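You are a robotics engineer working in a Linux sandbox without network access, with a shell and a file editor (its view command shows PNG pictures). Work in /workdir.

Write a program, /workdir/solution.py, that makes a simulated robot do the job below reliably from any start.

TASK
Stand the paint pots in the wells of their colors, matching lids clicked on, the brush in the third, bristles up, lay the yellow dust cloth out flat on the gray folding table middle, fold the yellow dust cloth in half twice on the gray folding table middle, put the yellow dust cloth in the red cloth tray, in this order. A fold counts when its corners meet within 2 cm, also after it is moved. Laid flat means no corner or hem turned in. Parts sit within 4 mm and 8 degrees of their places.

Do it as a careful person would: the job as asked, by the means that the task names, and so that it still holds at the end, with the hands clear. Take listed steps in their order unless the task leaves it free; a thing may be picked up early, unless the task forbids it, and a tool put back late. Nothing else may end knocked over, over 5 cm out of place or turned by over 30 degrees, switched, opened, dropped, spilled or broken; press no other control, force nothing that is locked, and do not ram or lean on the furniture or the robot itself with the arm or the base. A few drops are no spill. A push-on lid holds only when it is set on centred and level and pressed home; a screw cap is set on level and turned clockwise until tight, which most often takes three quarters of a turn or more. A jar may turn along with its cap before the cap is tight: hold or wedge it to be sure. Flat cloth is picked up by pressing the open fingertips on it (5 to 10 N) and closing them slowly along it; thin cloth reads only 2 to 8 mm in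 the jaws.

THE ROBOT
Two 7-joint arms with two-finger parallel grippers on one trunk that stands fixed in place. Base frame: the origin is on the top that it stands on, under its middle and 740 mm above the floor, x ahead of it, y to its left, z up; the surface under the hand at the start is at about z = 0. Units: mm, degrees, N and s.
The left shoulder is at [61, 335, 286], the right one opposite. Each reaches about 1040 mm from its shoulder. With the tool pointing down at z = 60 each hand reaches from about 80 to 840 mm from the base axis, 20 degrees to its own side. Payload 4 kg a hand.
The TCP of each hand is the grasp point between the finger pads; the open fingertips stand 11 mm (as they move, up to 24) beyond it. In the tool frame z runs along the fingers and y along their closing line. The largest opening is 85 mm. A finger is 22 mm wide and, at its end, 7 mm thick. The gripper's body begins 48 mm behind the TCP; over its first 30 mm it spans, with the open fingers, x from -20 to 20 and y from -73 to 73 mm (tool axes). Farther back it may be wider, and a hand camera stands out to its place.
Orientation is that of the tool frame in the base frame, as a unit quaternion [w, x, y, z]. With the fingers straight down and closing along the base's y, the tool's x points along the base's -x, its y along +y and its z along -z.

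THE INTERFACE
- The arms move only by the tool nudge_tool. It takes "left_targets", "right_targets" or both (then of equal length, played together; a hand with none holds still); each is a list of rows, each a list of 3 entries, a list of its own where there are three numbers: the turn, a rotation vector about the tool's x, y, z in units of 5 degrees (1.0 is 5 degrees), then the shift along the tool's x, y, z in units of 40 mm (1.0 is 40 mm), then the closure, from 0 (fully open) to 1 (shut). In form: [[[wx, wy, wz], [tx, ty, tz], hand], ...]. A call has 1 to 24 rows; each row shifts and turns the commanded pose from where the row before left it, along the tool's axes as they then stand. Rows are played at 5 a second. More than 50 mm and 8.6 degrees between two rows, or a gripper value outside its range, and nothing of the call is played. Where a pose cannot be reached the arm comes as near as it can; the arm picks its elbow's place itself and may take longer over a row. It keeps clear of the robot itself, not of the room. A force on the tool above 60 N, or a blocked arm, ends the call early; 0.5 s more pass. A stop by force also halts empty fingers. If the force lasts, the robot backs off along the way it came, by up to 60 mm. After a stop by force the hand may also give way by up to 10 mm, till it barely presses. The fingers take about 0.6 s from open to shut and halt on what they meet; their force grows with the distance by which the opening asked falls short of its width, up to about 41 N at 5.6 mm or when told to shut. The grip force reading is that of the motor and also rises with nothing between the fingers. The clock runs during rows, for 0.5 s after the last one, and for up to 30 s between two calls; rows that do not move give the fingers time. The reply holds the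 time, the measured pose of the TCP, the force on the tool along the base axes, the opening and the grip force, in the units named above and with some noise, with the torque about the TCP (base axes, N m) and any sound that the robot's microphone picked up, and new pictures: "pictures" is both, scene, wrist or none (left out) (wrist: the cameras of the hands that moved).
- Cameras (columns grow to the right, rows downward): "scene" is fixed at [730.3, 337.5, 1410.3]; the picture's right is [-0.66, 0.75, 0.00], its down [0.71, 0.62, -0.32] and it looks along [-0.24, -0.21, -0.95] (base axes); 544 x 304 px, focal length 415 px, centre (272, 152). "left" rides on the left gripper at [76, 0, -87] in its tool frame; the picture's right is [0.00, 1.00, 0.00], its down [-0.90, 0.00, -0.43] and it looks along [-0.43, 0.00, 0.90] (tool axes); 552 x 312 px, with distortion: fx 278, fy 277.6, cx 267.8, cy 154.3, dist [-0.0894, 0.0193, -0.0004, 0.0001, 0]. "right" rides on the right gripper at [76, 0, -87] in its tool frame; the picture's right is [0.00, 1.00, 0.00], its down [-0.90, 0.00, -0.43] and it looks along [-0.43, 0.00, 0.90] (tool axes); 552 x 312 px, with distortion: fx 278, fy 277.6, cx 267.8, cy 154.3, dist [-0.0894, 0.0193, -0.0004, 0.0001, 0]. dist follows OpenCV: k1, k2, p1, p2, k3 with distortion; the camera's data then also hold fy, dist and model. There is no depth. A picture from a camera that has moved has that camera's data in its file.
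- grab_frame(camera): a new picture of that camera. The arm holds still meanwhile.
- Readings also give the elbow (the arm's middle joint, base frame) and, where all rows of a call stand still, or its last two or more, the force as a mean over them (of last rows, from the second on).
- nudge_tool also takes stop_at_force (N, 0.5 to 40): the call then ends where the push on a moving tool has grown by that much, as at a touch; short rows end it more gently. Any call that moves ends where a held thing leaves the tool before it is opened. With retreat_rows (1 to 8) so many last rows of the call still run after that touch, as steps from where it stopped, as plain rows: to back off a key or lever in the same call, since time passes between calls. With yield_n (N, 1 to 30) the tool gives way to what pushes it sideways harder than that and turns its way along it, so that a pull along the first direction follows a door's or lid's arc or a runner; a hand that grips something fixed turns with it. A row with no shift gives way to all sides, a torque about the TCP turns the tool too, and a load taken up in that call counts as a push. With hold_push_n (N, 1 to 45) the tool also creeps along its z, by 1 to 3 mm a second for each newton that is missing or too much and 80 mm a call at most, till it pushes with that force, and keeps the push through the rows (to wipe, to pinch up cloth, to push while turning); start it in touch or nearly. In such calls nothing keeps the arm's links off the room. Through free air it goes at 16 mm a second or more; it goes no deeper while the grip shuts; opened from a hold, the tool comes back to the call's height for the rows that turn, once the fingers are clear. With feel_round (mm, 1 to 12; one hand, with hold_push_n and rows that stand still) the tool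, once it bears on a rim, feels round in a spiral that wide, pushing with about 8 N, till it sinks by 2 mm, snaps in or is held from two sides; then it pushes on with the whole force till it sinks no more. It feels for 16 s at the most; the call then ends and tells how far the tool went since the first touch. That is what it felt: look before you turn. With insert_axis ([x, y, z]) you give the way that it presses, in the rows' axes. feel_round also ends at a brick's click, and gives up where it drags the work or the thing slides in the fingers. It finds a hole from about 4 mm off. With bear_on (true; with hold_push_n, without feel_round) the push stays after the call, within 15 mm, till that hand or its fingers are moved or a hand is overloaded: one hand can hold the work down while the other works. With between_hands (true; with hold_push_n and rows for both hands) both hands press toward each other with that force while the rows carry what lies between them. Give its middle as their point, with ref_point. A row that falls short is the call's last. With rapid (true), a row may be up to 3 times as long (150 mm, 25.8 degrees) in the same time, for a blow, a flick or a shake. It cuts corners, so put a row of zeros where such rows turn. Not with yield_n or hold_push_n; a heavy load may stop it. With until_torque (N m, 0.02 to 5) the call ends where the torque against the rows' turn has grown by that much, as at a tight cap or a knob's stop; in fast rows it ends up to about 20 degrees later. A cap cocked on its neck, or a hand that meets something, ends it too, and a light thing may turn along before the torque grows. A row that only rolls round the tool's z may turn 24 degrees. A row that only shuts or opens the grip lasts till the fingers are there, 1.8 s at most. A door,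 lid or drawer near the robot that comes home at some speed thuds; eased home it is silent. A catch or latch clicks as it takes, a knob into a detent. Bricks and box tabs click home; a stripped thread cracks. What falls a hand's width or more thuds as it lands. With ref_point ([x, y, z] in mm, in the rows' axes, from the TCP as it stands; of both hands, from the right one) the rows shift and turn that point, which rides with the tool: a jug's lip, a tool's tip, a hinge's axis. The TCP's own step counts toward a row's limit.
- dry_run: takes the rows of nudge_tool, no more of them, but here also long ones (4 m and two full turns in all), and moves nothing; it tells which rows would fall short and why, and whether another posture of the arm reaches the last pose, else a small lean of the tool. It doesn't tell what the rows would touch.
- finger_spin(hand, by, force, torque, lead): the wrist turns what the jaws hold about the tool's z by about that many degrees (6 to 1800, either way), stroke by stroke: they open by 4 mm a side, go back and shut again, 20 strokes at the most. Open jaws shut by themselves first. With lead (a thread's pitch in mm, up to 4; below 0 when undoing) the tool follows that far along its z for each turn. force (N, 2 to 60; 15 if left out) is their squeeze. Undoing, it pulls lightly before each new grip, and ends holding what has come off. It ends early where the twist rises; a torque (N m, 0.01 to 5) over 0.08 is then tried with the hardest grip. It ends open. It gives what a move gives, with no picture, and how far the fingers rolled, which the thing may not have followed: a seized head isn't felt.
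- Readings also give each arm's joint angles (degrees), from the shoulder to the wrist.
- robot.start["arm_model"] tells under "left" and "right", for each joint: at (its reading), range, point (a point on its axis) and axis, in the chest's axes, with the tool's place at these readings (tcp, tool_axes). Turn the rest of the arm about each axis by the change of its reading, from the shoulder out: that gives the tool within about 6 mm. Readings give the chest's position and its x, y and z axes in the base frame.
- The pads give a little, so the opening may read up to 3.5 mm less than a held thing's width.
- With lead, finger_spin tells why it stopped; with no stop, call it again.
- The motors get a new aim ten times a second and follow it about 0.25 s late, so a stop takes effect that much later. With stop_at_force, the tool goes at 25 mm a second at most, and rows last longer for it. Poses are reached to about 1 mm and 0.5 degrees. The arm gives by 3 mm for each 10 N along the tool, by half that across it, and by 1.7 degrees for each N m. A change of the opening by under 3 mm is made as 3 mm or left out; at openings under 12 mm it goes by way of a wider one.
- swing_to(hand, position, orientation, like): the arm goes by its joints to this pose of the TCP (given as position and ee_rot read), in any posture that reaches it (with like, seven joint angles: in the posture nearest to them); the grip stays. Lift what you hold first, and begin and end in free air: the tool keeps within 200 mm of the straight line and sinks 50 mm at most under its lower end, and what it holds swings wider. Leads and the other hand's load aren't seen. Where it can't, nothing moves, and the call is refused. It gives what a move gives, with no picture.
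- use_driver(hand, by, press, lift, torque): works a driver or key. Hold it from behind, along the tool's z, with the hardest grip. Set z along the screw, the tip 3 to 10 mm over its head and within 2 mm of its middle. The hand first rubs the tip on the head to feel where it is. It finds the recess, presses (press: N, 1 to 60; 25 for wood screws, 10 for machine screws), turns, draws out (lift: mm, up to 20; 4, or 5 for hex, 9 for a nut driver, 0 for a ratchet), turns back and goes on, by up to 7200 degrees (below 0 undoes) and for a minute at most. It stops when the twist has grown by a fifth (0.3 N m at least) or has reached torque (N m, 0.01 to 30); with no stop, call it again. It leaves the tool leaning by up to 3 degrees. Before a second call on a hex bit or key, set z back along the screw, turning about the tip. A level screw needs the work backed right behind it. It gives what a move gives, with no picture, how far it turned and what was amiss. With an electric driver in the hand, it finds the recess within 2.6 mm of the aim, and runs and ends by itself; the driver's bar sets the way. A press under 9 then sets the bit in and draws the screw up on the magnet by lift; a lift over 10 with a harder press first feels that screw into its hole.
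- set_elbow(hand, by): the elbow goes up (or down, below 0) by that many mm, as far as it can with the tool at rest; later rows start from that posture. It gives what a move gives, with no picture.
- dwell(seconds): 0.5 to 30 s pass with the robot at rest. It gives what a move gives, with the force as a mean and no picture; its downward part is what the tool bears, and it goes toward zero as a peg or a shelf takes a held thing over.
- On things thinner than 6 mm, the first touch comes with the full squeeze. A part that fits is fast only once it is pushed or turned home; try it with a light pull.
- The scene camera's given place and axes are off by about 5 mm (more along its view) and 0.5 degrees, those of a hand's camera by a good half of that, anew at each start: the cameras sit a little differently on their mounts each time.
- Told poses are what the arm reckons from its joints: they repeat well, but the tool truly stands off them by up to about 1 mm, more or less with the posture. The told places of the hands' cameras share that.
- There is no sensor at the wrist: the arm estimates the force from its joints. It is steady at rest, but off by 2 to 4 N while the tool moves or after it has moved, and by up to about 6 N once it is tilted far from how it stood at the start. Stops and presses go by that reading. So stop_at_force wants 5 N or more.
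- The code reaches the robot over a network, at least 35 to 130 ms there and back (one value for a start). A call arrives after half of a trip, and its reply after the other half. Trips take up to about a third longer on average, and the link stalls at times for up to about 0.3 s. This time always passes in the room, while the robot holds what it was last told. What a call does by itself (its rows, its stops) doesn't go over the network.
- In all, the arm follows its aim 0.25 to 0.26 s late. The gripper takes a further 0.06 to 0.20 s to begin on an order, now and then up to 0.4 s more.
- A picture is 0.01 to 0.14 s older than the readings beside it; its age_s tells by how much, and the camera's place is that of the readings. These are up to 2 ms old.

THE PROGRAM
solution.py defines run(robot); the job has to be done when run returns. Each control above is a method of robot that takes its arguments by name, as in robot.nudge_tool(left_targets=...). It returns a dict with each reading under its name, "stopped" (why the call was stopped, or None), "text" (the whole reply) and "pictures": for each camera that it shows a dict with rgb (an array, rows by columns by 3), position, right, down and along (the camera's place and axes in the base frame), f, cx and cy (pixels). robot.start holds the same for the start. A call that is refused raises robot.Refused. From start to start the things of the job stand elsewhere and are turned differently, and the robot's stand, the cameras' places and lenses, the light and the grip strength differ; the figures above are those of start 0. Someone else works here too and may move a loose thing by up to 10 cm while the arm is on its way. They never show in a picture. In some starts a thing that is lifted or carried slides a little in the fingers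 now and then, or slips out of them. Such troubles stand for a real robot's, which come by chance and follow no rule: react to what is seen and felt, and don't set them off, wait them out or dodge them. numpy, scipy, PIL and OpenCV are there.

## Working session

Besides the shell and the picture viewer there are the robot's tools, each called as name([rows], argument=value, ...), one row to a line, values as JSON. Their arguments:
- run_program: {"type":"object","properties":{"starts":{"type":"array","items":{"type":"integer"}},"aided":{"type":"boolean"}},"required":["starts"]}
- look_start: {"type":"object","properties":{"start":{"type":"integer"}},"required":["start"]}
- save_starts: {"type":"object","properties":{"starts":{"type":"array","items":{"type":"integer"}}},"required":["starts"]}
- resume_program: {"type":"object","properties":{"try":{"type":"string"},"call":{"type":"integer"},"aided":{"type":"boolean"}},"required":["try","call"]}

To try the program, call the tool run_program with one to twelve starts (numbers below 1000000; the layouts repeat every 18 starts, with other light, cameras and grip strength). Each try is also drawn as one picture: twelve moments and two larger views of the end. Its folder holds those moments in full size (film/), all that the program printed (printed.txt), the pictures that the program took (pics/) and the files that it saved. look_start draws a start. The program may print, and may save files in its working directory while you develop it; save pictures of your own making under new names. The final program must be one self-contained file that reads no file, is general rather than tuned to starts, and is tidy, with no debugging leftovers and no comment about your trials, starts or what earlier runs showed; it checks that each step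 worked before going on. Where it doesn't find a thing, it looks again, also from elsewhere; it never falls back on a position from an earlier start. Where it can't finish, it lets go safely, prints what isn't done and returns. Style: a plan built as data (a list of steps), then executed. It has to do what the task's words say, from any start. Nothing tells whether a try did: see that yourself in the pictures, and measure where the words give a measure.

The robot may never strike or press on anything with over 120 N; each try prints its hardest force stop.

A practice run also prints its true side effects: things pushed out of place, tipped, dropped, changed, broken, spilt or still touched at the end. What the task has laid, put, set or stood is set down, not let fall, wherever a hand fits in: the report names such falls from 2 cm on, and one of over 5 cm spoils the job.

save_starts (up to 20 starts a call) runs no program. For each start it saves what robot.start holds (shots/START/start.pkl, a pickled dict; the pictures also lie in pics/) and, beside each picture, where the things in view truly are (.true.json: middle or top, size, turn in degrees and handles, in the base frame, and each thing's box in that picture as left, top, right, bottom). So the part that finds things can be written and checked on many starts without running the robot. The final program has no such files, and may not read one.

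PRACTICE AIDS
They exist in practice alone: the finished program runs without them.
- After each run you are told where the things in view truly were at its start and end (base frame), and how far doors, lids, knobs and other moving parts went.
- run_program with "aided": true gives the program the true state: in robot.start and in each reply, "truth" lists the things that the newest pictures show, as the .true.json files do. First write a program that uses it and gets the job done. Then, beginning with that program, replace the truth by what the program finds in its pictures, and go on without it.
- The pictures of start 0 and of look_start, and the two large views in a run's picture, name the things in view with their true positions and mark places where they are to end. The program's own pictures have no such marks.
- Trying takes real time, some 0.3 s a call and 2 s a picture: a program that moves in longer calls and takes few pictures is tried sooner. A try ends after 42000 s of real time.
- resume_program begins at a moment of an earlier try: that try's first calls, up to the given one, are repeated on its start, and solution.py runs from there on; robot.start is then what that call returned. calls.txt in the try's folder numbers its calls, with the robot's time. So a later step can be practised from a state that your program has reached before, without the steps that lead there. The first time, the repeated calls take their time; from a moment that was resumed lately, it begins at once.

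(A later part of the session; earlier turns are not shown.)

```bash
cd /workdir && cat src/f_sheet.py src/i_main.py src/dev.py src/dev2.py src/x8.py src/x11.py
```

```text
# ---------------------------------------------------------------- seeing the cloth

CLOTH = np.array([332.0, 272.0])


def fit_line(points):
    """A point on the line through these points, its direction, and how far they stray from it."""
    dx, dy, x, y = cv2.fitLine(np.float32(points), cv2.DIST_HUBER, 0.7, 0.01, 0.01)[:, 0].astype(float)
    along = np.array([dx, dy]) * np.sign(np.array([dx, dy]) @ (points[-1] - points[0]))
    return np.array([x, y]), along, float(np.std((points - (x, y)) @ across(along)))


def crossing(first, second):
    normal = across(second[1])
    return first[0] + first[1] * ((second[0] - first[0]) @ normal) / (first[1] @ normal + 1e-9)


@dataclasses.dataclass(eq=False)
class Corner:
    """A point of the outline that may be one of the cloth's corners."""
    xy: np.ndarray
    sides: tuple                # the headings in which the outline leaves it, anticlockwise and clockwise
    index: int
    trust: float


class Sheet:
    """The cloth as one picture shows it from above: its outline runs anticlockwise, a point to each mm."""

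    def __init__(self, view, near, reach=330, z=2.0):
        self.grid, colours, seen = view.plan(z, near, reach, 1.0)
        self.shade = colours[..., 0]
        red, blue = colours[..., 1], colours[..., 2]
        yellow = (blue < -0.52) & (red < 0.6) & (red < -0.45 * blue) & seen
        sheen = (blue < -0.27) & (red < -0.5 * blue) & (red > 0) & (self.shade > 0) & seen
        sheen &= closed(yellow, 12) | closed(yellow | opened(sheen & ~yellow, 4), 5)
        found = blobs(opened(closed(yellow | sheen, 2), 2), 2500)
        if not found:
            raise Trouble("the cloth is not in sight")
        self.mask = ndimage.binary_fill_holes(found[0])
        border = max(cv2.findContours(self.mask.astype(np.uint8), cv2.RETR_EXTERNAL, cv2.CHAIN_APPROX_NONE)[0], key=len)[:, 0]
        self.whole = ndimage.minimum_filter(seen, 9, mode="constant")[border[:, 1], border[:, 0]].mean() > 0.985
        points = ndimage.gaussian_filter1d(self.grid[border[:, 1], border[:, 0]], 1.5, axis=0, mode="wrap")
        points = points[::int(np.sign(cv2.contourArea(np.float32(points), True)))]
        run = np.r_[0, np.cumsum(np.linalg.norm(np.diff(points, axis=0), axis=1))]
        self.outline = np.array([np.interp(np.arange(run[-1]), run, column) for column in points.T]).T
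        self.area, self.centre = float(self.mask.sum()), self.grid[self.mask].mean(0)

    def stretch(self, first, last):
        return self.outline.take(np.arange(first, last), 0, mode="wrap")

    def quad(self):
        """The four-sided figure that fits the outline; its first side is a long one."""
        box = rectangle(*box_round(self.outline))[::-1]
        box = np.roll(box, int(apart(box[0], box[1]) < apart(box[1], box[2])), 0)
        lines = []
        for a, b in zip(box, np.roll(box, -1, 0)):
            along, depth = ((self.outline - a) @ np.c_[unit(b - a), across(unit(b - a))]).T
            mine = (depth < 45) & (along > 14) & (along < apart(a, b) - 14)
            lines.append(fit_line(self.outline[mine][np.argsort(along[mine])]) if mine.sum() > 20 else (a, unit(b - a)))
        return np.array([crossing(lines[i - 1], lines[i]) for i in range(4)])

    def flaws(self, size):
        """How far the outline is from a rectangle of this size, in mm: in its sides' lengths, and at its worst point."""
        quad = self.quad()
        lengths = np.linalg.norm(np.roll(quad, -1, 0) - quad, axis=1)
        sides = np.array([block(a, b, 0, 0) for a, b in zip(quad, np.roll(quad, 1, 0))])
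        cut = np.linalg.norm(self.outline[:, None] - quad, axis=2).min(0)
        return (max(abs(lengths - np.tile(size, 2)).max(), abs(lengths[:2] - lengths[2:]).max()),
                max(cut.max() - 2, plan_gap(self.outline, sides).min(1).max()))

    def fits(self, size, slack, flaw):
        """Whether it is a rectangle of this size, with its sides and its worst point no farther off than so many mm."""
        return bool(np.all(np.array(self.flaws(size)) < (slack, flaw)))

    @property
    def folded(self):
        """Whether it is small and square like a cloth that is folded."""
        return self.area < 0.6 * np.prod(CLOTH) and self.area > 0.88 * np.prod(box_round(self.outline)[2:])

    def roughness(self, region):
        """The steepest changes of shade within a region, in per cent for each mm."""
        slopes = np.hypot(*np.gradient(cv2.GaussianBlur(self.shade, (0, 0), 1.8)))
        return 100 * float(np.percentile(slopes[region], 97)) if region.any() else math.inf

    def inside(self, margin):
        return cv2.distanceTransform(self.mask.astype(np.uint8), cv2.DIST_L2, 3) > margin

    def corners(self):
        """The outline's points that look most like a corner lying flat: sharp, square, straight-sided and smooth."""
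        before, after = (np.roll(self.outline, step, 0) - self.outline for step in (14, -14))
        angles = np.degrees(np.arctan2(after[:, 0] * before[:, 1] - after[:, 1] * before[:, 0], (after * before).sum(1))) % 360
        inside, corners = self.inside(4), []
        for i in np.flatnonzero((angles == ndimage.minimum_filter1d(angles, 41, mode="wrap")) & (angles < 135)):
            first, second = fit_line(self.stretch(i - 30, i - 4)), fit_line(self.stretch(i + 5, i + 31))
            angle = 180 - wrap(bearing(second[1]) - bearing(first[1]))
            blunt = min(apart(crossing(first, second), self.outline[i]), 8.0)
            inward = bearing(second[1] - first[1])
            rough = self.roughness(inside & (np.linalg.norm(self.grid - self.outline[i], axis=2) < 42))
            doubt = ((angle - 90) / 22) ** 2 + (max(0.0, blunt - 2) / 2.5) ** 2 + ((first[2] + second[2]) / 1.2) ** 2 \
                + min(3.0, (rough / 2.5) ** 2)
            corners.append(Corner(self.outline[i] - heading(inward) * min(blunt, 2.5),
                                  (bearing(second[1]), bearing(-first[1])), i, math.exp(-doubt / 2)))
        return sorted(corners, key=lambda corner: -corner.trust)

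    def hem_end(self, index, trust, last):
        """A plain point of the outline, to stand in for the first or the last corner of a hem."""
        along = bearing(fit_line(self.stretch(index - 15, index + 16))[1]) + 90 * last
        return Corner(self.outline[index % len(self.outline)], (along, along + 90), index, trust)

    def hems(self):
        """Stretches of the outline that may each be one hem: how likely that is, its two ends, and its true length."""
        corners, round_it, hems = self.corners()[:6], len(self.outline), []
        pairs = list(itertools.permutations(corners, 2))
        for corner, (length, trust) in itertools.product(corners[:3], ((220, 0.04), (190, 0.02), (160, 0.008))):
            pairs += [(corner, self.hem_end(corner.index + length, trust, True)),
                      (self.hem_end(corner.index - length, trust, False), corner)]
        before, after = (np.roll(self.outline, step, 0) for step in (40, -40))
        chords = (after - before) / np.linalg.norm(after - before, axis=1, keepdims=True)
        dents = ((self.outline - before) * chords[:, ::-1] * [-1, 1]).sum(1)
        for a, b in pairs:
            gap, length = apart(a.xy, b.xy), (b.index - a.index) % round_it
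            if gap < 110 or length > 420:
                continue
            side = CLOTH[int(length < 305)]
            dent = max(0.0, dents.take(np.arange(a.index + 25, a.index + length - 25), mode="wrap").max() - 3)
            between = max([0.0] + [corner.trust for corner in corners if 20 < (corner.index - a.index) % round_it < length - 20])
            worth = math.sqrt(max(a.trust, 0.005) * max(b.trust, 0.005)) * min(1.0, length / 200) ** 2 \
                + 0.3 * math.exp(-((gap - side) / 16) ** 2) * (length < gap * 1.04 and a in corners and b in corners)
            worth *= (1.0 if side == CLOTH[1] else 0.6 * math.exp(-(max(0, length - 345) / 30) ** 2)) \
                / (1 + (dent / 9) ** 2) / (1 + (between / 0.25) ** 2)
            hems.append((worth, a, b, side if min(a.trust, b.trust) > 0.1 and length > 160 else min(side, length)))
        return hems


# ---------------------------------------------------------------- the job

@dataclasses.dataclass
class Step:
    """A step of the job. Where it fails, the job goes on from the step that is named, or else from the next one."""
    words: str
    action: object
    back_to: str = None
    vital: bool = False


def make_plan(scene):
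    parts, cloth = PartHandler(scene), ClothWork(scene)
    flat = "lay the cloth out flat"
    return [Step("find the things", scene.survey, "find the things", vital=True),
            *[Step(words, functools.partial(parts.fit_in, name)) for words, name in (
                ("stand the cream pot in its well", "cream pot"), ("stand the green pot in its well", "green pot"),
                ("click the cream lid on", "cream lid"), ("click the green lid on", "green lid"),
                ("stand the brush in the third well", "brush"))],
            Step(flat, cloth.lay_flat, flat, vital=True),
            Step("fold the cloth in half", cloth.fold_once, flat, vital=True),
            Step("press the crease", cloth.press_crease, flat, vital=True),
            Step("fold the cloth in half again", cloth.fold_again, flat, vital=True),
            Step("put the cloth in the tray", cloth.stow, flat, vital=True)]


def clear_away(body):
    """Lowers whatever the hands still hold, lets go and takes them up out of the way."""
    for hand in body.hands:
        with contextlib.suppress(Trouble, body.robot.Refused):
            if hand.aim[6] < 5 and hand.opening > 0.8:
                body.play(Path(hand).up(min(-1, 20 - tip_of(hand.aim)[2]), speed=25), stop_at_force=8)
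            if hand.aim[6] < 40 or tip_of(hand.aim)[2] < SAFE_HEIGHT:
                body.play(Path(hand).grip(max(44, hand.aim[6]), 3).up(max(1, SAFE_HEIGHT - tip_of(hand.aim)[2])))


def execute(plan, body, repeats=7):
    """Goes through the plan; gives the steps that are not done."""
    index, undone = 0, []
    while index < len(plan):
        step = plan[index]
        try:
            step.action()
        except (Trouble, body.robot.Refused) as trouble:
            print(f"{step.words}: {trouble}")
            clear_away(body)
            if step.back_to and repeats:
                index, repeats = [other.words for other in plan].index(step.back_to), repeats - 1
                continue
            if step.vital:
                return undone + plan[index:]
            undone.append(step)
        index += 1
    return undone


def run(robot):
    body = Body(robot)
    undone = execute(make_plan(Scene(body)), body)
    clear_away(body)
    print("not done: " + "; ".join(step.words for step in undone) if undone else "all done")

# ---------------------------------------------------------------- DEV
import pickle, time, os, sys, traceback
np.set_printoptions(precision=1, suppress=True, linewidth=200)
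_play, _swing = Body.play, Body.swing
START = int(os.getcwd().split('start')[-1].split('_')[0]) if 'start' in os.getcwd().split('/')[-1] else -1
def log(*a):
    with open('log.txt', 'a') as f: _print(*a, file=f)
_print = print
def print(*a):
    log('PRINT', *a); _print(*a)
def _state(self, h, want):
    log('    ', h.side[0], ' '.join(f'{v:.1f}' for v in h.pose), '| err', ' '.join(f'{v:.1f}' for v in (h.pose - want)[:4]), '| F', ' '.join(f'{v:.1f}' for v in h.force), '| q', *np.degrees(h.joints).round().astype(int))
def _text(self):
    extra = [l for l in self.reply['text'].split('\n') if not l.startswith(('left', 'right', 'chest', 'clock', 'stopped', 'stops so'))]
    if extra: log('     TEXT', extra)
def _who(n=2):
    f, names = sys._getframe(n), []
    while f and len(names) < 3: names.append(f.f_code.co_name); f = f.f_back
    return '<'.join(names)
def _logged(self, path, **o):
    t = time.time(); want = dict(zip(path.hands, path.ends()))
    r = _play(self, path, **o)
    log(f"[{self.reply['clock']:.1f}] {_who()} rows {len(path.rows[path.hands[0]])-1} real {time.time()-t:.0f} {o or ''} {(r or '')[:110]}")
    for h in path.hands: _state(self, h, want[h])
    _text(self)
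    return r
def _swung(self, hand, goal):
    t = time.time(); r = _swing(self, hand, goal)
    log(f"[{self.reply['clock']:.1f}] SWING real {time.time()-t:.0f} {r or ''}"); _state(self, hand, goal); _text(self)
    return r
_arrived = Body.arrived
def _elbowed(self, goals):
    q = {h: h.joints.copy() for h in goals}; t = self.reply['clock']; r = _arrived(self, goals)
    if t != self.reply['clock'] or not r: log(f"[{self.reply['clock']:.1f}] ELBOW", '' if r else 'ASTRAY', *[f'{h.side} {np.degrees(q[h]).round()} -> {np.degrees(h.joints).round()}' for h in goals])
    return r
Body.play, Body.swing, Body.arrived = _logged, _swung, _elbowed
SHOTS = []
class Spy:
    """keeps every picture with the truth beside it"""
    def __init__(self, robot): self.r = robot; self.scene = None; self.tag = ''
    def __getattr__(self, n): return getattr(self.r, n)
    def grab_frame(self, camera):
        r = self.r.grab_frame(camera=camera); T = {t['name']: t for t in r.get('truth', [])}; sc = self.scene
        sh = dict(n=len(SHOTS), tag=self.tag or _who(3), camera=camera, pic=r['pictures'][camera], truth=T, opening={h.side: h.opening for h in sc.body.hands}, poses={h.side: h.pose.copy() for h in sc.body.hands},
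                  mount=sc.mount.copy(), gray=sc.gray, pose=sc.hand.pose.copy(), clock=sc.body.reply['clock'])
        SHOTS.append(dict(truth=T, tag=sh['tag'])); self.tag = ''
        with open('shots.pk', 'ab') as f: pickle.dump(sh, f)
        c = T.get('yellow dust cloth')
        log('SHOT', sh['n'], sh['tag'], *(('CLOTH', np.array(c['own_corners']).astype(int).tolist(), 'open', c['lies_open'], 'top', c['top_z']) if c else ()))
        return r
def spied(robot):
    spy = Spy(robot); init = Scene.__init__
    def __init__(self, body): init(self, body); spy.scene = self
    Scene.__init__ = __init__
    return spy
def last(name):
    return next((s['truth'][name] for s in SHOTS[::-1] if name in s['truth']), None)
class Cap(BaseException): pass
_run, _take = run, Body.take
def _capped(self, reply):
    r = _take(self, reply)
    if reply['clock'] > CAP: raise Cap()
    return r
Body.take = _capped
LAY = {}
def cloth_line(tag):
    c = SHOTS[-1]['truth'].get('yellow dust cloth')
    if not c: return f'{tag} no truth'
    C = np.array(c['own_corners']); d = lambda i, j: int(round(np.linalg.norm(C[i] - C[j])))
    D = {f'{i}{j}': d(i, j) for i, j in ((0, 3), (1, 2), (0, 1), (2, 3), (0, 2), (1, 3))}
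    if max(D.values()) < 90:
        ds = f'SPREAD {max(D.values())}'
        if len(LAY.get('order', ())) == 4:
            R = C[LAY['order']]; C = R; ds += f" T{LAY['top']}"
            if 'frame' in LAY: X = ((R[:, :2] - R[1, :2]) @ LAY['frame']).round().astype(int); ds += f' OB,IT,OT-IB {X[[0, 2, 3]].tolist()}'.replace(', ', ',')
    else: ds = ' '.join(f'{k}:{v}' for k, v in D.items() if (v < 70 or min(D.values()) >= 70) and (c['lies_open'] < .8 or k not in ('02', '13')))
    return f"{tag} n{len(SHOTS) - 1} open {c['lies_open']} top {c['top_z']:.0f} z {str(C[:, 2].astype(int).tolist()).replace(' ', '')} {ds}"
def watch(cls, name, shoot=None, show=None, before=None):
    f = getattr(cls, name)
    def g(self, *a, **k):
        if before: before(self, *a)
        r = f(self, *a, **k)
        cams = shoot(self, *a) if shoot else ()
        for cam in cams:
            self.body.robot.tag = name; self.body.robot.grab_frame(camera=cam)
        log('EV', round(self.body.reply['clock']), name, show(self, r, *a) if show else '', cloth_line('|') if cams or name == 'see' else '')
        return r
    setattr(cls, name, g)
def _sheet(self, s, *a):
    size = CLOTH if s.area > 60000 or a[0] > 400 else HALF if s.area > 34000 else QUARTER; l, w = s.flaws(size)
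    return f"{'' if s.whole else 'PART '}share {s.area / np.prod(size):.2f} sides {l:.0f} worst {w:.0f}"
def _at(grips):
    c = last('yellow dust cloth'); C = np.array(c['own_corners'])[:, :2] if c else np.zeros((4, 2))
    return ' '.join(f'{np.argmin(d)}@{d.min():.0f}' for g in grips for d in [np.linalg.norm(C - g.xy, axis=1)])
def _before(self, fl, force):
    h = fl.hold; c = last('yellow dust cloth'); LAY['at'] = _at(h.grips) if isinstance(h, Lay) else ''
    if not isinstance(h, Lay) and c:
        C = np.array(c['own_corners'])[:, :2]; k = fl.part(0)[0]; u = heading(fl.course - (k[5, 3] - k[0, 3])); back = [i for i in range(4) if (C[i] - C.mean(0)) @ u < 0]
        if force == 8: LAY['top'] = back
        else:
            top = LAY['top']; LAY['order'] = [i for t, b in ((1, 0), (0, 0), (0, 1), (1, 1)) for i in range(4) if (i in top) == t and (i in back) == b]
            u = heading(fl.course); toward = unit(tip_of(fl.part(0)[1][-1])[:2] - tip_of(k[-1])[:2]); LAY['frame'] = np.c_[u, toward]
_both = lambda s, fl, *a: [h.side for h in fl.keys]
_open = lambda s, r, fl, *a: str([h.opening for h in fl.keys])
watch(ClothWork, 'see', show=_sheet)
watch(ClothHandler, 'pinch', _both, before=_before, show=lambda s, r, fl, f: f'{r} {"".join(h.side[0] for h in fl.keys)} o{fl.hold.grips[0].opening:.0f} {LAY["at"]} span {fl.hold.span:.0f} cost {fl.cost:.0f} at {fl.shape.mean(0).round().astype(int)} c{fl.course:.0f}')
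_hang = ClothHandler.hang
def _hung(self, fl):
    _hang(self, fl)
    if self.body.reply['stopped']: log('EV taut at', round(apart(*[tip_of(h.pose) for h in fl.keys])), self.body.reply['stopped'][:40])
ClothHandler.hang = _hung
watch(ClothHandler, 'glide', lambda s, fl: _both(s, fl)[:1], show=_open)
watch(ClothHandler, 'put_back')
watch(ClothHandler, 'pat')
watch(ClothHandler, 'drag', before=lambda *a: LAY.pop('frame', 0))
_out = Body.play_out
def _outed(self, path):
    r = _out(self, path); who = _who(2)
    if who.startswith('stow'):
        for h in path.hands: self.robot.tag = 'in ' + who.split('<')[0]; self.robot.grab_frame(camera=h.side)
        log('EV', who.split('<')[0], [h.opening for h in path.hands], 'LEFT' if r else '', cloth_line('|'))
    elif r: log('EV left the tool', who)
    return r
Body.play_out = _outed
def run(robot):
    vary(LIST.index(START) if START in LIST else 0)
    try: _run(spied(robot))
    except Cap: log('EV CAP'); _print('CAP')
    except Exception: log('CRASH', traceback.format_exc()); _print('CRASH')
LIST = [36, 37, 38, 39, 40, 59, 43, 44, 63, 50, 52, 53]
CAP = 760
def vary(V):
    Lay.OVER, Lay.SLANT = ((28, -4), (28, -8), (23, -4))[V % 3]
    log('VARIANT', Lay.OVER, Lay.SLANT)
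LIST = [6, 24, 42, 60, 12, 48, 66, 84, 28, 46, 64, 82]
def T_cloth(b, cams, tag):
    c = None
    for cam in cams:
        b.robot.tag = tag; r = b.robot.grab_frame(camera=cam); c = SHOTS[-1]['truth'].get('yellow dust cloth') or c
    if not c:
        b.robot.tag = tag; b.robot.grab_frame(camera='scene'); c = SHOTS[-1]['truth'].get('yellow dust cloth')
    return np.array(c['own_corners']), c
def dd(C, *pairs): return ' '.join(f'{i}{j}:{np.linalg.norm(C[i] - C[j]):.0f}' for i, j in pairs)
def state(C, c): return f"n{len(SHOTS) - 1} open {c['lies_open']} top {c['top_z']:.0f} z {C[:, 2].astype(int).tolist()} {dd(C, (0, 3), (1, 2), (0, 1), (2, 3))}"
def experiment(robot):
    V = LIST.index(START) if START in LIST else 0
    b = Body(robot); sc = Scene(b); sc.survey(); W = ClothWork(sc); H = W.handler; sc.heap = []; W.near = sc.middle + (40, -30)
    Lay.OVER, Lay.SLANT = ((38, -4), (28, -4), (38, 6), (30, 4))[V % 4]; iron = V % 2; depth = (30, 27, 30)[V // 4]
    log('RES variant', V, 'depth', depth, Lay.OVER, Lay.SLANT, 'iron', iron); W.CORNER = (40, depth, 9); Lay.OVER += depth - 30
    def see(h, tag):
        robot.tag = tag; s = W.see(h); c = SHOTS[-1]['truth']['yellow dust cloth']; return np.array(c['own_corners']), c, s
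    def flat(C, c): return c['lies_open'] >= 0.97 and min(apart(C[0], C[3]), apart(C[1], C[2])) > 321 and min(apart(C[0], C[1]), apart(C[2], C[3])) > 262
    for attempt in range(5):
        C, c, s = see(470 if attempt else 430, 'laid')
        if attempt: log('RES laid', round(b.reply['clock']), state(C, c), 'flaws', *s.flaws(CLOTH))
        if flat(C, c): break
        if attempt == 4: return
        for pair in ((2, 3), (0, 1))[::1 - 2 * (attempt % 2)]:
            a, e = (min(s.corners(), key=lambda k: apart(k.xy, C[i])) for i in pair)
            if (e.index - a.index) % len(s.outline) > len(s.outline) / 2: a, e = e, a
            flight = H.plan(W.edge_hold([W.corner_grip(a, 1, 0), W.corner_grip(e, 0, 0)], 243, bearing(e.xy - a.xy) + 90))
            if flight: break
        else: return log('RES no plan')
        held = H.pinch(flight, 9); log('RES pinch', pair, held, 'course', flight.course); cams = [h.side for h in flight.keys]
        if held.min() < 1.5: H.put_back(flight); continue
        H.glide(flight); C, c = T_cloth(b, cams, 'over'); log('RES over', state(C, c)); H.set_down(flight); W.near = flight.shape.mean(0)
    flight = H.plan(W.first_hold(s.quad()))
    if not flight: return log('RES no plan for fold 1')
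    log('RES grip1', H.pinch(flight, 8)); H.glide(flight); H.let_go(flight); W.near = flight.shape.mean(0)
    C, c, s = see(360, 'half'); half = ordered(s.quad(), flight.shape[[3, 0, 1, 2]]); u = heading(flight.course); frame = np.c_[u, across(u)]
    pairs = [sorted(p, key=lambda i: C[i, 2]) for p in ((0, 3), (1, 2))]
    log('RES fold1', state(C, c), 'course', flight.course, 'low-top (ahead,left)', [(p, ((C[p[0], :2] - C[p[1], :2]) @ frame).round().tolist()) for p in pairs])
    top = [p[1] for p in pairs]
    if iron:
        line = unit(half[2] - half[1]); out = unit(half[1] + half[2] - half[0] - half[3]); first = [half[1] + line * 14 - out * 7, half[1] + line * 146 - out * 7]
        found = H.pinches([Grip(xy + line * 55, bearing(out), 0.0, upright=8) for xy in first], 1)
        if found:
            taken = found[0][1]; hands = list(taken); lows = {h: moved(low, -line * 55) for h, (g, low) in taken.items()}
            H.touch_down(lows, 14); base = [h.aim.copy() for h in hands]; path = Path(*hands)
            for k in range(1, 6):
                path.up(16).to(*[moved(p, line * 22 * k, 16) for p in base]).to(*[moved(p, line * 22 * k) for p in base]).wait(3)
            b.play_out(path.up(30).up(70))
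            C, c, s = see(360, 'ironed'); half = ordered(s.quad(), half); log('RES ironed', state(C, c), 'flaws', *s.flaws(HALF))
    W.corners = half; W.SECOND = (((64, 76, 85), (54, 76, 85), (85, 64, 54))[V // 2 % 3], 10)
    flight = W.take_both_layers(); hands = list(flight.keys); cams = [h.side for h in hands]; u = heading(flight.course); frame = np.c_[u, across(u)]
    log('RES grip2', flight.hold.grips[0].opening, [h.opening for h in hands], 'course', flight.course, 'top layer', top)
    b.play_out(Path(*hands).through(flight.part(1, 2), 130).through(flight.part(2, 7), 190).wait(4))
    order = []
    def tell(tag, cams):
        C, c = T_cloth(b, cams, tag); tip = tip_of(hands[0].pose); R = np.c_[(C[:, :2] - tip[:2]) @ frame, C[:, 2]]
        if not order:
            ahead = max(pairs, key=lambda p: R[p, 0].mean()); behind = min(pairs, key=lambda p: R[p, 0].mean()); order.extend([ahead[1], ahead[0], behind[0], behind[1]])
        R = R[order].round().astype(int)
        log('RES', tag, f'n{len(SHOTS) - 1}', 'tipz', round(tip[2]), 'OB IB IT OT ahead', R[:, 0], 'left', R[:, 1], 'z', R[:, 2], 'SPREAD', round(max(np.linalg.norm(p - q) for p in C for q in C)), 'top', c['top_z'], [h.opening for h in hands])
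    tell('hang', cams); D = flight.hold.drop; K = {h: flight.keys[h] for h in hands}
    def key(ahead, z, share):
        return [tip_pose(tip_of(K[h][6])[:2] + u * ahead, z, K[h][6, 3], K[h][6, 4:6] * (1 - share) + K[h][-1, 4:6] * share) for h in hands]
    P = dict(now=[(0, D + 18, 0), (70, D - 22, 0), (D / 2 + 58, D / 2, .4), (D + 14, 32, .9), (D + 36, 18, 1)],
             early=[(0, D + 18, 1), (70, D - 22, 1), (D / 2 + 58, D / 2, 1), (D + 14, 32, 1), (D + 36, 18, 1)],
             comb=[(-20, D + 10, 0), (60, D - 8, .2), (105, D - 32, .5), (D + 20, 40, .9), (D + 46, 18, 1)],
             fast=[(0, D + 8, .5), (40, D - 14, .5), (76, D - 42, .7), (D + 10, 32, .9), (D + 36, 18, 1)],
             arc=[(0, D + 18, 0), (35, D - 12, 0), (D * .7, D * .6, .4), (D - 4, 32, .9), (D + 4, 18, 1)])
    names = ['now'] + [['early', 'comb', 'fast', 'arc'][(V + k) % 4] for k in range(3)]
    for n, name in enumerate(names):
        keys = np.array([key(*row) for row in P[name]]).transpose(1, 0, 2)
        b.play_out(Path(*hands).through(keys[:, :1], 120).wait(3))
        if name == 'now':
            b.play_out(Path(*hands).through(keys[:, 1:2], 150)); tell('touch', cams); b.play_out(Path(*hands).through(keys[:, 2:], 90))
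        elif name == 'fast': b.play_out(Path(*hands).through(keys[:, 1:4], 235).through(keys[:, 4:], 120))
        else: b.play_out(Path(*hands).through(keys[:, 1:3], 150).through(keys[:, 3:], 90))
        tell('land ' + name, cams[:1])
        if n < len(names) - 1:
            b.play_out(Path(*hands).through(np.array([key(D * .6, D * .7, .5), key(0, D + 35, 0)]).transpose(1, 0, 2), 150).wait(3)); tell('rehang', cams[:1])
    H.let_go(flight); tell('released', cams[:1]); W.near = flight.shape.mean(0); C, c, s = see(260, 'quarter'); log('RES quarter', state(C, c), *s.flaws(QUARTER))
def run(robot):
    try: experiment(spied(robot))
    except Exception: log('RES CRASH', traceback.format_exc()); _print('CRASH')
```

```bash
cd /workdir && cat src/c_sight.py; sed -n 1,400p src/d_things.py | grep -n "^class\|    def " ; cat lib.py t_seq.py
```

```text
# ---------------------------------------------------------------- pictures
# A colour is three logarithms, taken against the table's own gray: brightness, red over green, blue over green.

PALETTE = {name: (np.array(mean), np.array(spread)) for name, (mean, spread) in {
    "table": ((-0.05, 0.0, 0.0), (0.4, 0.04, 0.04)),
    "white": ((0.2, 0.02, -0.02), (0.4, 0.06, 0.06)),
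    "green": ((-0.35, -0.26, -0.22), (0.5, 0.09, 0.1)),
    "cream": ((0.25, 0.08, -0.15), (0.4, 0.05, 0.06)),
    "wood": ((-0.68, 0.31, -0.21), (0.35, 0.1, 0.09)),
    "handle": ((-0.15, 0.26, -0.48), (0.4, 0.09, 0.15)),
    "bristles": ((-0.85, 0.18, -0.18), (0.4, 0.07, 0.08)),
    "red": ((-0.6, 0.98, -0.25), (0.6, 0.28, 0.2)),
    "yellow": ((-0.4, 0.24, -1.3), (1.0, 0.12, 0.38))}.items()}


def likeness(colours, name):
    mean, spread = PALETTE[name]
    return np.exp(-0.25 * ((((colours - mean) / spread) ** 2).sum(-1)) ** 1.5 / 2)


def sample(image, pixels):
    """The picture's values at these columns and rows."""
    count = pixels.size // 2
    table = np.resize(np.float32(pixels), (count // 256 + 1, 256, 2))
    values = cv2.remap(image, table, None, cv2.INTER_LINEAR, borderMode=cv2.BORDER_CONSTANT)
    return values.reshape((-1,) + image.shape[2:])[:count].reshape(pixels.shape[:-1] + image.shape[2:])


class View:
    """A picture of a hand's camera. The mount is how the camera is truly turned (degrees) and shifted."""

    def __init__(self, picture, opening, mount, gray):
        self.told_place = np.array(picture["position"], float)
        self.told_axes = Rotation.from_matrix(np.array([picture[axis] for axis in ("right", "down", "along")]).T).as_matrix()
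        self.focal = np.array([picture["f"], picture.get("fy", picture["f"])])
        self.centre = np.array([picture["cx"], picture["cy"]])
        self.dist = np.array(picture.get("dist", np.zeros(5)), float)
        self.rgb = cv2.GaussianBlur(picture["rgb"].astype(np.float32), (0, 0), 0.7)
        self.mount(mount)
        self.balance(gray)
        self.clear = self.past_fingers(opening)

    def mount(self, mount):
        self.axes = self.told_axes @ Rotation.from_rotvec(mount[:3], degrees=True).as_matrix()
        self.place = self.told_place + self.told_axes @ mount[3:]

    def balance(self, gray):
        self.light = self.rgb / np.float32(gray)
        logs = np.log(self.light + 0.02)
        self.colours = np.dstack([logs[..., 1], logs[..., 0] - logs[..., 1], logs[..., 2] - logs[..., 1]])

    def past_fingers(self, opening):
        """1 where neither the picture's border nor the camera's own hand is in the way."""
        clear = np.zeros(self.rgb.shape[:2], np.uint8)
        clear[2:-2, 2:-2] = 1
        tip, half = tip_reach(opening), opening / 2
        c, s = heading(CAMERA_TILT)
        boxes = (((14, half - 2.5, half + 11, tip + 3), (14, half - 2.5, half + 11, tip - 40)),
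                 ((15, half + 4, half + 17, tip - 9), (17, half + 2, half + 22, tip - 42)),
                 ((19, half + 1, half + 23, tip - 42), (23, 0, half / 2 + 50, -70)))
        for side, box in itertools.product((-1, 1), boxes):
            points = np.array([(sign * x, side * y, z) for x, *ys, z in box for y in ys for sign in (-1, 1)])
            local = (points - CAMERA_PLACE) @ np.array([[0, 1, 0], [-c, 0, -s], [-s, 0, c]]).T
            cv2.fillConvexPoly(clear, cv2.convexHull(self.lens(local, 3.0).round().astype(np.int32)), 0)
        return clear.astype(np.float32)

    def lens(self, local, widest=1.7):
        k1, k2, p1, p2, k3 = self.dist
        flat = local[..., :2] / np.maximum(local[..., 2:], 1.0)
        x, y = flat[..., 0], flat[..., 1]
        r2 = np.minimum(x * x + y * y, widest)
        gain = 1 + r2 * (k1 + r2 * (k2 + r2 * k3))
        bent = np.stack([x * gain + 2 * p1 * x * y + p2 * (r2 + 2 * x * x),
                         y * gain + 2 * p2 * x * y + p1 * (r2 + 2 * y * y)], -1)
        return np.clip(bent * self.focal + self.centre, -3000, 3000)

    def pixels(self, points):
        return self.lens((points - self.place) @ self.axes)

    def at(self, points):
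        """The colours at these places, and whether they are in sight."""
        pixels = self.pixels(points)
        return sample(self.colours, pixels), sample(self.clear, pixels) > 0.99

    def plan(self, z, centre, reach, step):
        """The picture laid onto a level plane: the grid's places, their colours, and whether they are in sight."""
        line = np.arange(-reach, reach + step / 2, step)
        grid = np.stack(np.meshgrid(centre[0] + line, centre[1] + line, [z], indexing="ij"), -1)[:, :, 0]
        return grid[..., :2], *self.at(grid)

    def edges(self, points, inward, names, reach):
        """Looks for edges across an outline. Gives each point's pixel, the way across, and the edge strengths along it.

        An edge counts as far as the colour that is named lies on its inward side."""
        pixels = self.pixels(points)
        normals = self.pixels(points + inward[:, 0]) - pixels
        tangents = self.pixels(points + inward[:, 1]) - pixels
        tangents /= np.maximum(np.linalg.norm(tangents, axis=1, keepdims=True), 1e-9)
        square = tangents[:, ::-1] * [-1, 1]
        normals = square * np.sign((square * normals).sum(1, keepdims=True))
        line = pixels[:, None] + normals[:, None] * np.arange(-reach - 1, reach + 3.1, 0.5)[:, None]
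        light = sum(sample(self.light, line + tangents[:, None] * aside) for aside in (-1.5, 0, 1.5)) / 3
        step = light[:, 4:-4] - light[:, :-8]
        shade = step.mean(-1, keepdims=True)
        strength = np.sqrt(shade[..., 0] ** 2 + 4 * ((step - shade) ** 2).sum(-1))
        inside, clear = sample(self.colours, line[:, 7:-1]), sample(self.clear, line)
        for name in set(names) - {None}:
            named = np.array([other == name for other in names])
            strength[named] *= ndimage.maximum_filter1d(likeness(inside[named], name), 7, axis=1) ** 0.5
            if name == "white":
                strength[named] *= shade[named, :, 0] > 0
        return pixels, normals, strength * (clear[:, :-8] * clear[:, 8:] > 0.99)


class Outline:
    """Points on a thing's edges, each with a step inward and a step along the edge, and the colour inside."""

    def __init__(self):
        self.points, self.steps, self.names = np.zeros((0, 3)), np.zeros((0, 2, 3)), []

    def add(self, points, inward, along, name):
        points = np.reshape(points, (-1, 3))
        steps = np.stack([np.broadcast_to(step, points.shape) for step in (inward, along)], 1)
        self.points, self.steps = np.vstack([self.points, points]), np.vstack([self.steps, steps])
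        self.names += [name] * len(points)
        return self

    def arc(self, centre, radius, name, side, degrees=(0, 360), count=40):
        """The named colour lies outside (side is 1), inside (-1), above (2) or below (-2)."""
        angles = np.radians(degrees[0] + (np.arange(count) + 0.5) / count * (degrees[1] - degrees[0]))
        out = np.c_[np.cos(angles), np.sin(angles), 0 * angles]
        return self.add(centre + out * radius, out * side if abs(side) == 1 else (0, 0, side / 2),
                        np.cross((0, 0, 1), out), name)

    def line(self, a, b, inward, name, count):
        return self.add(np.linspace(a, b, count + 2)[1:-1], inward, unit(np.subtract(b, a)), name)

    def placed(self, place):
        """The points and steps for a place: x, y, z, and a turn as a rotation vector in degrees."""
        turn = Rotation.from_rotvec(place[3:], degrees=True).as_matrix().T
        return self.points @ turn + place[:3], self.steps @ turn


def find_edges(view, outline, place, reach):
    """The nearest good edge for each point of the outline: its pixel, the way across it, and its weight."""
    pixels, normals, strength = view.edges(*outline.placed(place), outline.names, reach)
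    offsets = np.linspace(-reach, reach, strength.shape[1])
    best = np.argmax(np.minimum(strength, 0.3 + strength / 8) * np.exp(-(offsets / reach) ** 2), 1)
    rows, inner = np.arange(len(best)), np.clip(best, 2, len(offsets) - 3)
    inner = np.clip(inner + np.argmax([strength[rows, inner + k] for k in (-1, 0, 1)], 0) - 1, 1, len(offsets) - 2)
    before, peak, after = (strength[rows, inner + k] for k in (-1, 0, 1))
    shift = np.clip((after - before) / np.maximum(2 * (2 * peak - before - after), 1e-6), -1, 1)
    weight = np.clip((peak - 0.04) / 0.1, 0, 1) * (peak >= np.maximum(before, after))
    return pixels + normals * (offsets[inner] + shift / 2)[:, None], normals, weight


def fit_outline(view, outline, place, moves, reaches=(6, 3, 2)):
    """Moves an outline onto the picture's edges. Each row of moves is a likely change of its place.

    Gives the new place and the share of the points in sight that found an edge."""
    amounts = np.zeros(len(moves))
    for reach in reaches:
        found, normals, weight = find_edges(view, outline, place + amounts @ moves, reach)

        def misses(trial):
            return ((view.pixels(outline.placed(place + trial @ moves)[0]) - found) * normals).sum(1)

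        for _ in range(3):
            miss = misses(amounts)
            slopes = np.array([(misses(amounts + step) - miss) / 0.01 for step in np.eye(len(moves)) * 0.01])
            pull = slopes * weight / (1 + (miss / (reach / 4)) ** 2)
            amounts = amounts - np.linalg.solve(pull @ slopes.T + np.eye(len(moves)), pull @ miss + amounts)
    best = place + amounts @ moves
    seen = view.at(outline.placed(best)[0])[1]
    return best, float((weight * (abs(misses(amounts)) < 1.0)).sum() / max(seen.sum(), len(seen) / 3))


def search_outline(view, outline, places, reach=1.5):
    """These places, with those first at which the outline meets the most edges."""
    return sorted(places, key=lambda place: -np.minimum(
        view.edges(*outline.placed(place), outline.names, reach)[2].max(1), 0.25).sum())
41:class Box:
45:    def __init__(self):
49:    def place(self):
52:    def outline(self, view, place):
61:    def guesses(self, view, near, reach):
73:    def find(self, view, near=None, reach=260):
75:        def fit(place):
91:class Tray(Box):
97:    def blocks(self):
102:class Holder(Box):
109:    def well(self, colour):
113:    def blocks(self):
117:    def outline(self, view, place):
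127:    def calibrate(self, views):
137:        def misses(trial):
150:class Part:
155:    def __init__(self, name, colour):
160:    def place(self):
164:    def blocks(self):
167:    def outline(self, view, place, hidden=0.0):
184:    def fit(self, view, place, moves=SLIDES, hidden=0.0, search=(3, 3)):
186:        def refine(start):
198:    def match(self, view, places, foot=0.0):
215:class Pot(Part):
226:class Lid(Part):
235:class Brush(Part):
import glob,pickle,numpy as np,cv2
from mont import mont
exec(''.join(open(f).read() for f in sorted(glob.glob('/workdir/src/[a-z]_*.py'))))
np.set_printoptions(precision=2,suppress=True,linewidth=200)
STARTS=(12,28,48,46,84,64,120,138,156,174,192,210)
def shots(run,s): return pickle.load(open(f'/workdir/runs/{run}_start{s}/shots.pkl','rb'))
def gray_of(S):
    sh=S[0]; v=View(sh['pic'],85,np.zeros(6),np.ones(3)); g,_,ok=v.plan(0,(500,340),140,5); return np.median(sample(v.rgb,v.pixels(np.dstack([g,0*g[...,0]])))[ok],0)
def view_of(sh,gray,mount=np.zeros(6)): return View(sh['pic'],sh['opening'][sh['camera']],mount,gray)
def canvas(v,k=2,gain=110): return cv2.resize(np.clip(v.light[...,::-1]*gain,0,255).astype('u1'),None,fx=k,fy=k,interpolation=cv2.INTER_CUBIC)
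def dots(im,px,col=(255,0,0),k=2,r=1):
    for p in np.reshape(px,(-1,2)): cv2.circle(im,tuple(np.round(((p+.5)*k-.5)*16).astype(int).tolist()),r*16,col,-1,cv2.LINE_AA,4)
def all_parts(): return [Pot('green paint pot','green'),Pot('cream paint pot','cream'),Lid('green pot lid','green'),Lid('cream pot lid','cream'),Brush('stubby touch-up brush','handle')]
def layout(n):
    import json; T={}
    for f in glob.glob(f'/workdir/shots/{n%18}/**/*.true.json',recursive=True):
        d=json.load(open(f)); d=d if isinstance(d,list) else d.get('things',d)
        for t in d: T[t['name']]=t
    return T
def sheet_img(sh,label='',half=230,res=1.15,C=None,extra=None):
    c=sh.centre; g=np.arange(-half,half,res); X,Y=np.meshgrid(c[0]-g,c[1]-g,indexing='ij'); v=sh.view
    im=np.clip(sample(v.light,v.pixels(np.dstack([X,Y,0*X+2])))[...,::-1]*140,0,255).astype('u1').copy()
    to=lambda p:(int(round((c[1]-p[1]+half)/res)),int(round((c[0]-p[0]+half)/res)))
    for p in sh.outline[::5]: cv2.circle(im,to(p),0,(0,0,255),-1)
    for k,p in enumerate(C if C is not None else []): cv2.circle(im,to(p),2,(255,0,0),-1); cv2.putText(im,str(k),to(np.array(p[:2])+(-12,0)),0,.4,(255,255,255))
    cv2.putText(im,label,(3,12),0,.45,(255,255,0),1)
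    return im,to
def load(run,s):
    out=[]
    with open(f'/workdir/runs/{run}_start{s}/shots.pk','rb') as f:
        while True:
            try: out.append(pickle.load(f))
            except EOFError: break
    for sh in out:
        if sh['gray'] is None and len(out)>1: sh['gray']=out[1]['gray']
    return out
def seen(sh): return View(sh['pic'],sh['opening'][sh['camera']],sh['mount'],sh['gray'])
def starts_of(run): return sorted(int(d.split('start')[1]) for d in glob.glob(f'/workdir/runs/{run}_start*') if d.split('start')[1].isdigit())
import sys,re
from lib import *
run=sys.argv[1]; ims=[]
half=int(sys.argv[2]); res=float(sys.argv[3]); cols=int(sys.argv[4])
for a in sys.argv[5:]:
    s,_,ns=a.partition(':'); S=load(run,int(s)); L=open(f'runs/{run}_start{s}/log.txt').read().split('\n')
    evs=[(i,int(re.search(r'\| n(\d+)',l).group(1))) for i,l in enumerate(L) if l.startswith('EV') and ' see ' in l and '| n' in l]
    for k,(i,n) in enumerate(evs):
        if ns and n not in eval('['+ns+']'): continue
        sh=S[n]; c=sh['truth']['yellow dust cloth']; v=seen(sh); t=Sheet(v,np.array(c['centre'][:2])); t.view=v
        nxt=L[i:evs[k+1][0] if k+1<len(evs) else None]; pin=[l.split('pinch')[1].split('|')[0].strip() for l in nxt if l.startswith('EV') and ' pinch' in l]
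        im,to=sheet_img(t,f'{s}:{n} {c["lies_open"]} {" ".join(pin)}',half,res,c['own_corners'])
        for j,l in enumerate(nxt):
            if 'touch_down<pinch' in l and 'hold_push' in l:
                for m in nxt[j+1:j+3]:
                    if m.startswith('     l ') or m.startswith('     r '):
                        p=np.array(m.split('|')[0].split()[1:],float); tp=tip_of(p); ax=axes_of(p)
                        for sg in (-1,1):
                            q=[tp+ax[:,1]*sg*(p[6]/2+d)+ax[:,0]*w for d,w in ((0,-11),(0,11),(7,11),(7,-11))]
                            cv2.polylines(im,[np.array([to(x) for x in q])],True,(255,0,255),1)
        ims.append(im)
mont(ims,'v/a.png',cols)
```

```bash
cd /workdir && cat /tmp/ed.py; cat /tmp/t_dev.py; cat t_fake.py; cat fake.py | head -120; grep -n "hang<glide" -A3 runs/020_start37/log.txt | head -40
```

```text
def sub(p,old,new):
    s=open(p).read(); assert s.count(old)==1,(p,s.count(old),old[:70]); open(p,'w').write(s.replace(old,new))
def cut(p,a,b,new):
    s=open(p).read(); assert s.count(a)==1,(p,s.count(a),a); i=s.index(a); j=s.index(b,i) if b else len(s); open(p,'w').write(s[:i]+new+s[j:])
import sys,os
sys.path.insert(0,'/workdir')
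src=open('/workdir/t_fake.py').read().replace("src=open('solution.py').read()","src=open('solution.py').read()").replace("b=Body(r);","os.chdir('/tmp/fk'); b=Body(M['spied'](r));").replace("sc.shoot=V","sc.shoot=lambda:(b.robot.grab_frame('left'),V())[1]")
os.makedirs('/tmp/fk',exist_ok=True)
exec(src)
import sys,os,time,pickle
os.environ['OMP_NUM_THREADS']='1'
import lib,numpy as np,cv2
from fake import Fake
src=open('solution.py').read()
HV={}
for L,items in pickle.load(open('heaps.pk','rb')).items():
    v=lib.View.__new__(lib.View); v.__dict__=items[0][1]; HV[L]=v
for n in map(int,sys.argv[1:]):
    M={}; exec(src,M); globals().update({k:v for k,v in M.items() if k in 'Body Scene ClothWork ClothHandler rectangle spun Trouble table_top Sheet Corner bearing unit tip_of apart'.split()})
    r=Fake(n,M); b=Body(r); sc=Scene(b); T=r.T; hc=np.array(T['pot holder']['centre'][:2]); sc.middle=hc-(400,34); b.table=table_top(sc.middle[1]+450)
    sc.holder.xy=hc; sc.tray.xy=np.array(T['red cloth tray']['centre'][:2]); sc.tray.yaw=T['red cloth tray']['yaw']; sc.tray.find=lambda *a:True
    for p in sc.parts.values(): p.xy=sc.holder.well(p.colour); p.foot=47 if 'lid' in p.name else 5
    st=dict(poly=None,lays=0,t=time.time()); hv=HV.get(n%18); C=np.array(T['yellow dust cloth']['own_corners'])[:,:2]; LAYS=int(os.environ.get('LAYS',1))
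    if hv is None: st['poly']=C
    class V:
        def plan(s,z,centre,reach,step):
            if st['poly'] is None: return hv.plan(z,centre,reach,step)
            line=np.arange(-reach,reach+.5); g=np.stack(np.meshgrid(centre[0]+line,centre[1]+line,indexing='ij'),-1); m=np.zeros(g.shape[:2],'u1')
            cv2.fillPoly(m,[np.round(st['poly']-g[0,0])[:,::-1].astype('i4')],1)
            return g,(m[...,None]*np.array([0,.24,-1.3])).astype('f4'),np.ones(m.shape,bool)
    sc.shoot=V
    W=ClothWork(sc); H=W.handler; glide,drag,pinch,tf=H.glide,H.drag,H.pinch,W.tray_flight; out=[]
    def _glide(p):
        glide(p); Q=p.shape; h=p.hold
        if h.body is None: st['poly']=rectangle(Q.mean(0),p.course,h.length+4,h.width)
        elif len(h.grips)==2:
            w=272 if h.width<300 else 332; P=rectangle(Q.mean(0),p.course,604-w,w); st['lays']+=1
            if st['lays']<LAYS or h.span<235: P=np.vstack([P[0]+(P[3]-P[0])*.1,P[0]+(P[1]-P[0])*.15,P[1:]])
            st['poly']=P
        else: st['poly']=np.array([(Q[0]+Q[1])/2,Q[0]*.4+Q[3]*.6,(Q[2]+Q[3])/2,Q[1]*.6+Q[2]*.4])
    def _pinch(p,force):
        hold=p.hold; k='fold' if hold.body is None else f'{len(hold.grips)}c s{hold.span:.0f}'
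        at=''.join(f' {np.argmin(d)}@{d.min():.0f}' for g in hold.grips for d in [np.linalg.norm(C-g.xy,axis=1)]) if st['poly'] is None else ''
        out.append(f"{k}{at}: {p.cost:.0f} at {p.shape.mean(0).round().astype(int)} c{p.course:.0f} o{H.outside(p.shape):.2f} {time.time()-st['t']:.0f}s"); st['t']=time.time()
        pinch(p,force); return np.array([5.,5.])
    def _drag(c,g): drag(c,g); st['poly']=g
    def _tf():
        k,o=tf(); st['poly']=rectangle(sc.tray.xy,sc.tray.yaw,168,139); out.append(f'tray:{b.rate({b.left:k[None]})[0]:.0f}'); return k,o
    H.glide,H.pinch,H.drag,W.tray_flight=_glide,_pinch,_drag,_tf
    sw=r.swing_to
    def _sw(**k):
        f=sys._getframe(2); names=[]; g=f.f_locals.get('goals'); hs=f.f_locals['self'].hands
        while f and len(names)<5: names.append(f.f_code.co_name); f=f.f_back
        out.append('SWING'+(f"\n {k['hand']} {names[2:]} from {[(h.aim[:6].round().astype(int).tolist(),np.degrees(h.joints).round().astype(int).tolist()) for h in hs]} to {[(h.side,p[:6].round().astype(int).tolist()) for h,p in g.items()]}\n" if os.environ.get('V') else '')); return sw(**k)
    r.swing_to=_sw; pat=H.pat
    def _pat(*a):
        t=r.r['clock']; pat(*a)
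        if t==r.r['clock']: out.append('NOPAT')
        elif len(a[0]) not in (10,3): out.append('split')
    H.pat=_pat
    try:
        for f in (W.lay_flat,W.fold_once,W.press_crease,W.fold_again,W.stow): f()
    except M['Trouble'] as t: out.append(f'TROUBLE {t}')
    print(n,'' if hv else '(true)',sc.middle.astype(int),round(r.r['clock']),'s |',' | '.join(out),flush=True)
"""A kinematic stand-in for the robot, to check plans offline."""
import pickle,numpy as np
from scipy.spatial.transform import Rotation
class Fake:
    class Refused(Exception): pass
    def __init__(s,n,M,truth=None):
        import glob,json
        s.start=pickle.load(open(f'/workdir/shots/{n%18}/start.pkl','rb')); s.M=M
        T={}
        for f in glob.glob(f'/workdir/shots/{n%18}/**/*.true.json',recursive=True):
            d=json.load(open(f)); d=d if isinstance(d,list) else d.get('things',d)
            for t in d: T[t['name']]=t
        s.T=T; s.start['truth']=list(T.values()); s.r=dict(s.start); s.r['text']=''; s.r['stopped']=None; s.r['clock']=0.
        s.h={k:M['Hand'](k,s.start) for k in('left','right')}
        s.st={k:[h.pose[:3].copy(),M['axes_of'](h.pose),h.joints.copy(),85.] for k,h in s.h.items()}
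    def out(s):
        for k,(p,R,q,w) in s.st.items():
            t,A,_,_=s.h[k].model.forward(q[None]); x,y,z,ww=Rotation.from_matrix(A[0]).as_quat()
            s.r.update({k+'_position':t[0],k+'_ee_rot':[ww,x,y,z],k+'_joint angles':np.degrees(q),k+'_gripper_width':max(w,3.)})
        return dict(s.r)
    def nudge_tool(s,left_targets=None,right_targets=None,**o):
        for k,rows in(('left',left_targets),('right',right_targets)):
            if rows is None: continue
            assert 1<=len(rows)<=24
            p,R,q,w=s.st[k]
            for a,t,c in rows:
                assert np.linalg.norm(a)*5<=8.6 and np.linalg.norm(t)*40<=50,(a,t)
                p=p+R@np.array(t)*40; R=R@Rotation.from_rotvec(np.array(a)*5,degrees=True).as_matrix(); w=85*(1-c)
                q=s.h[k].model.follow(q[None],s.M['pose_of'](p,R,0,w)[None],12)[0][0]
            s.st[k]=[p,R,q,w]
        s.r['clock']+=len(left_targets or right_targets)*.2+.6
        return s.out()
    def _up(s,k):
        p,R,q,w=s.st[k]; s.h[k].read(s.out()); s.st[k][2]=s.h[k].model.upright(s.h[k].pose[None])[0]
    def set_elbow(s,hand,by): s._up(hand); s.r['clock']+=2; return s.out()
    def swing_to(s,hand,position,orientation,like):
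        w,x,y,z=orientation; s.st[hand][:3]=np.array(position),Rotation.from_quat([x,y,z,w]).as_matrix(),np.radians(like); s.r['clock']+=6; return s.out()
    def grab_frame(s,camera): return dict(pictures=s.start['pictures'],truth=list(s.T.values()),text='')
```

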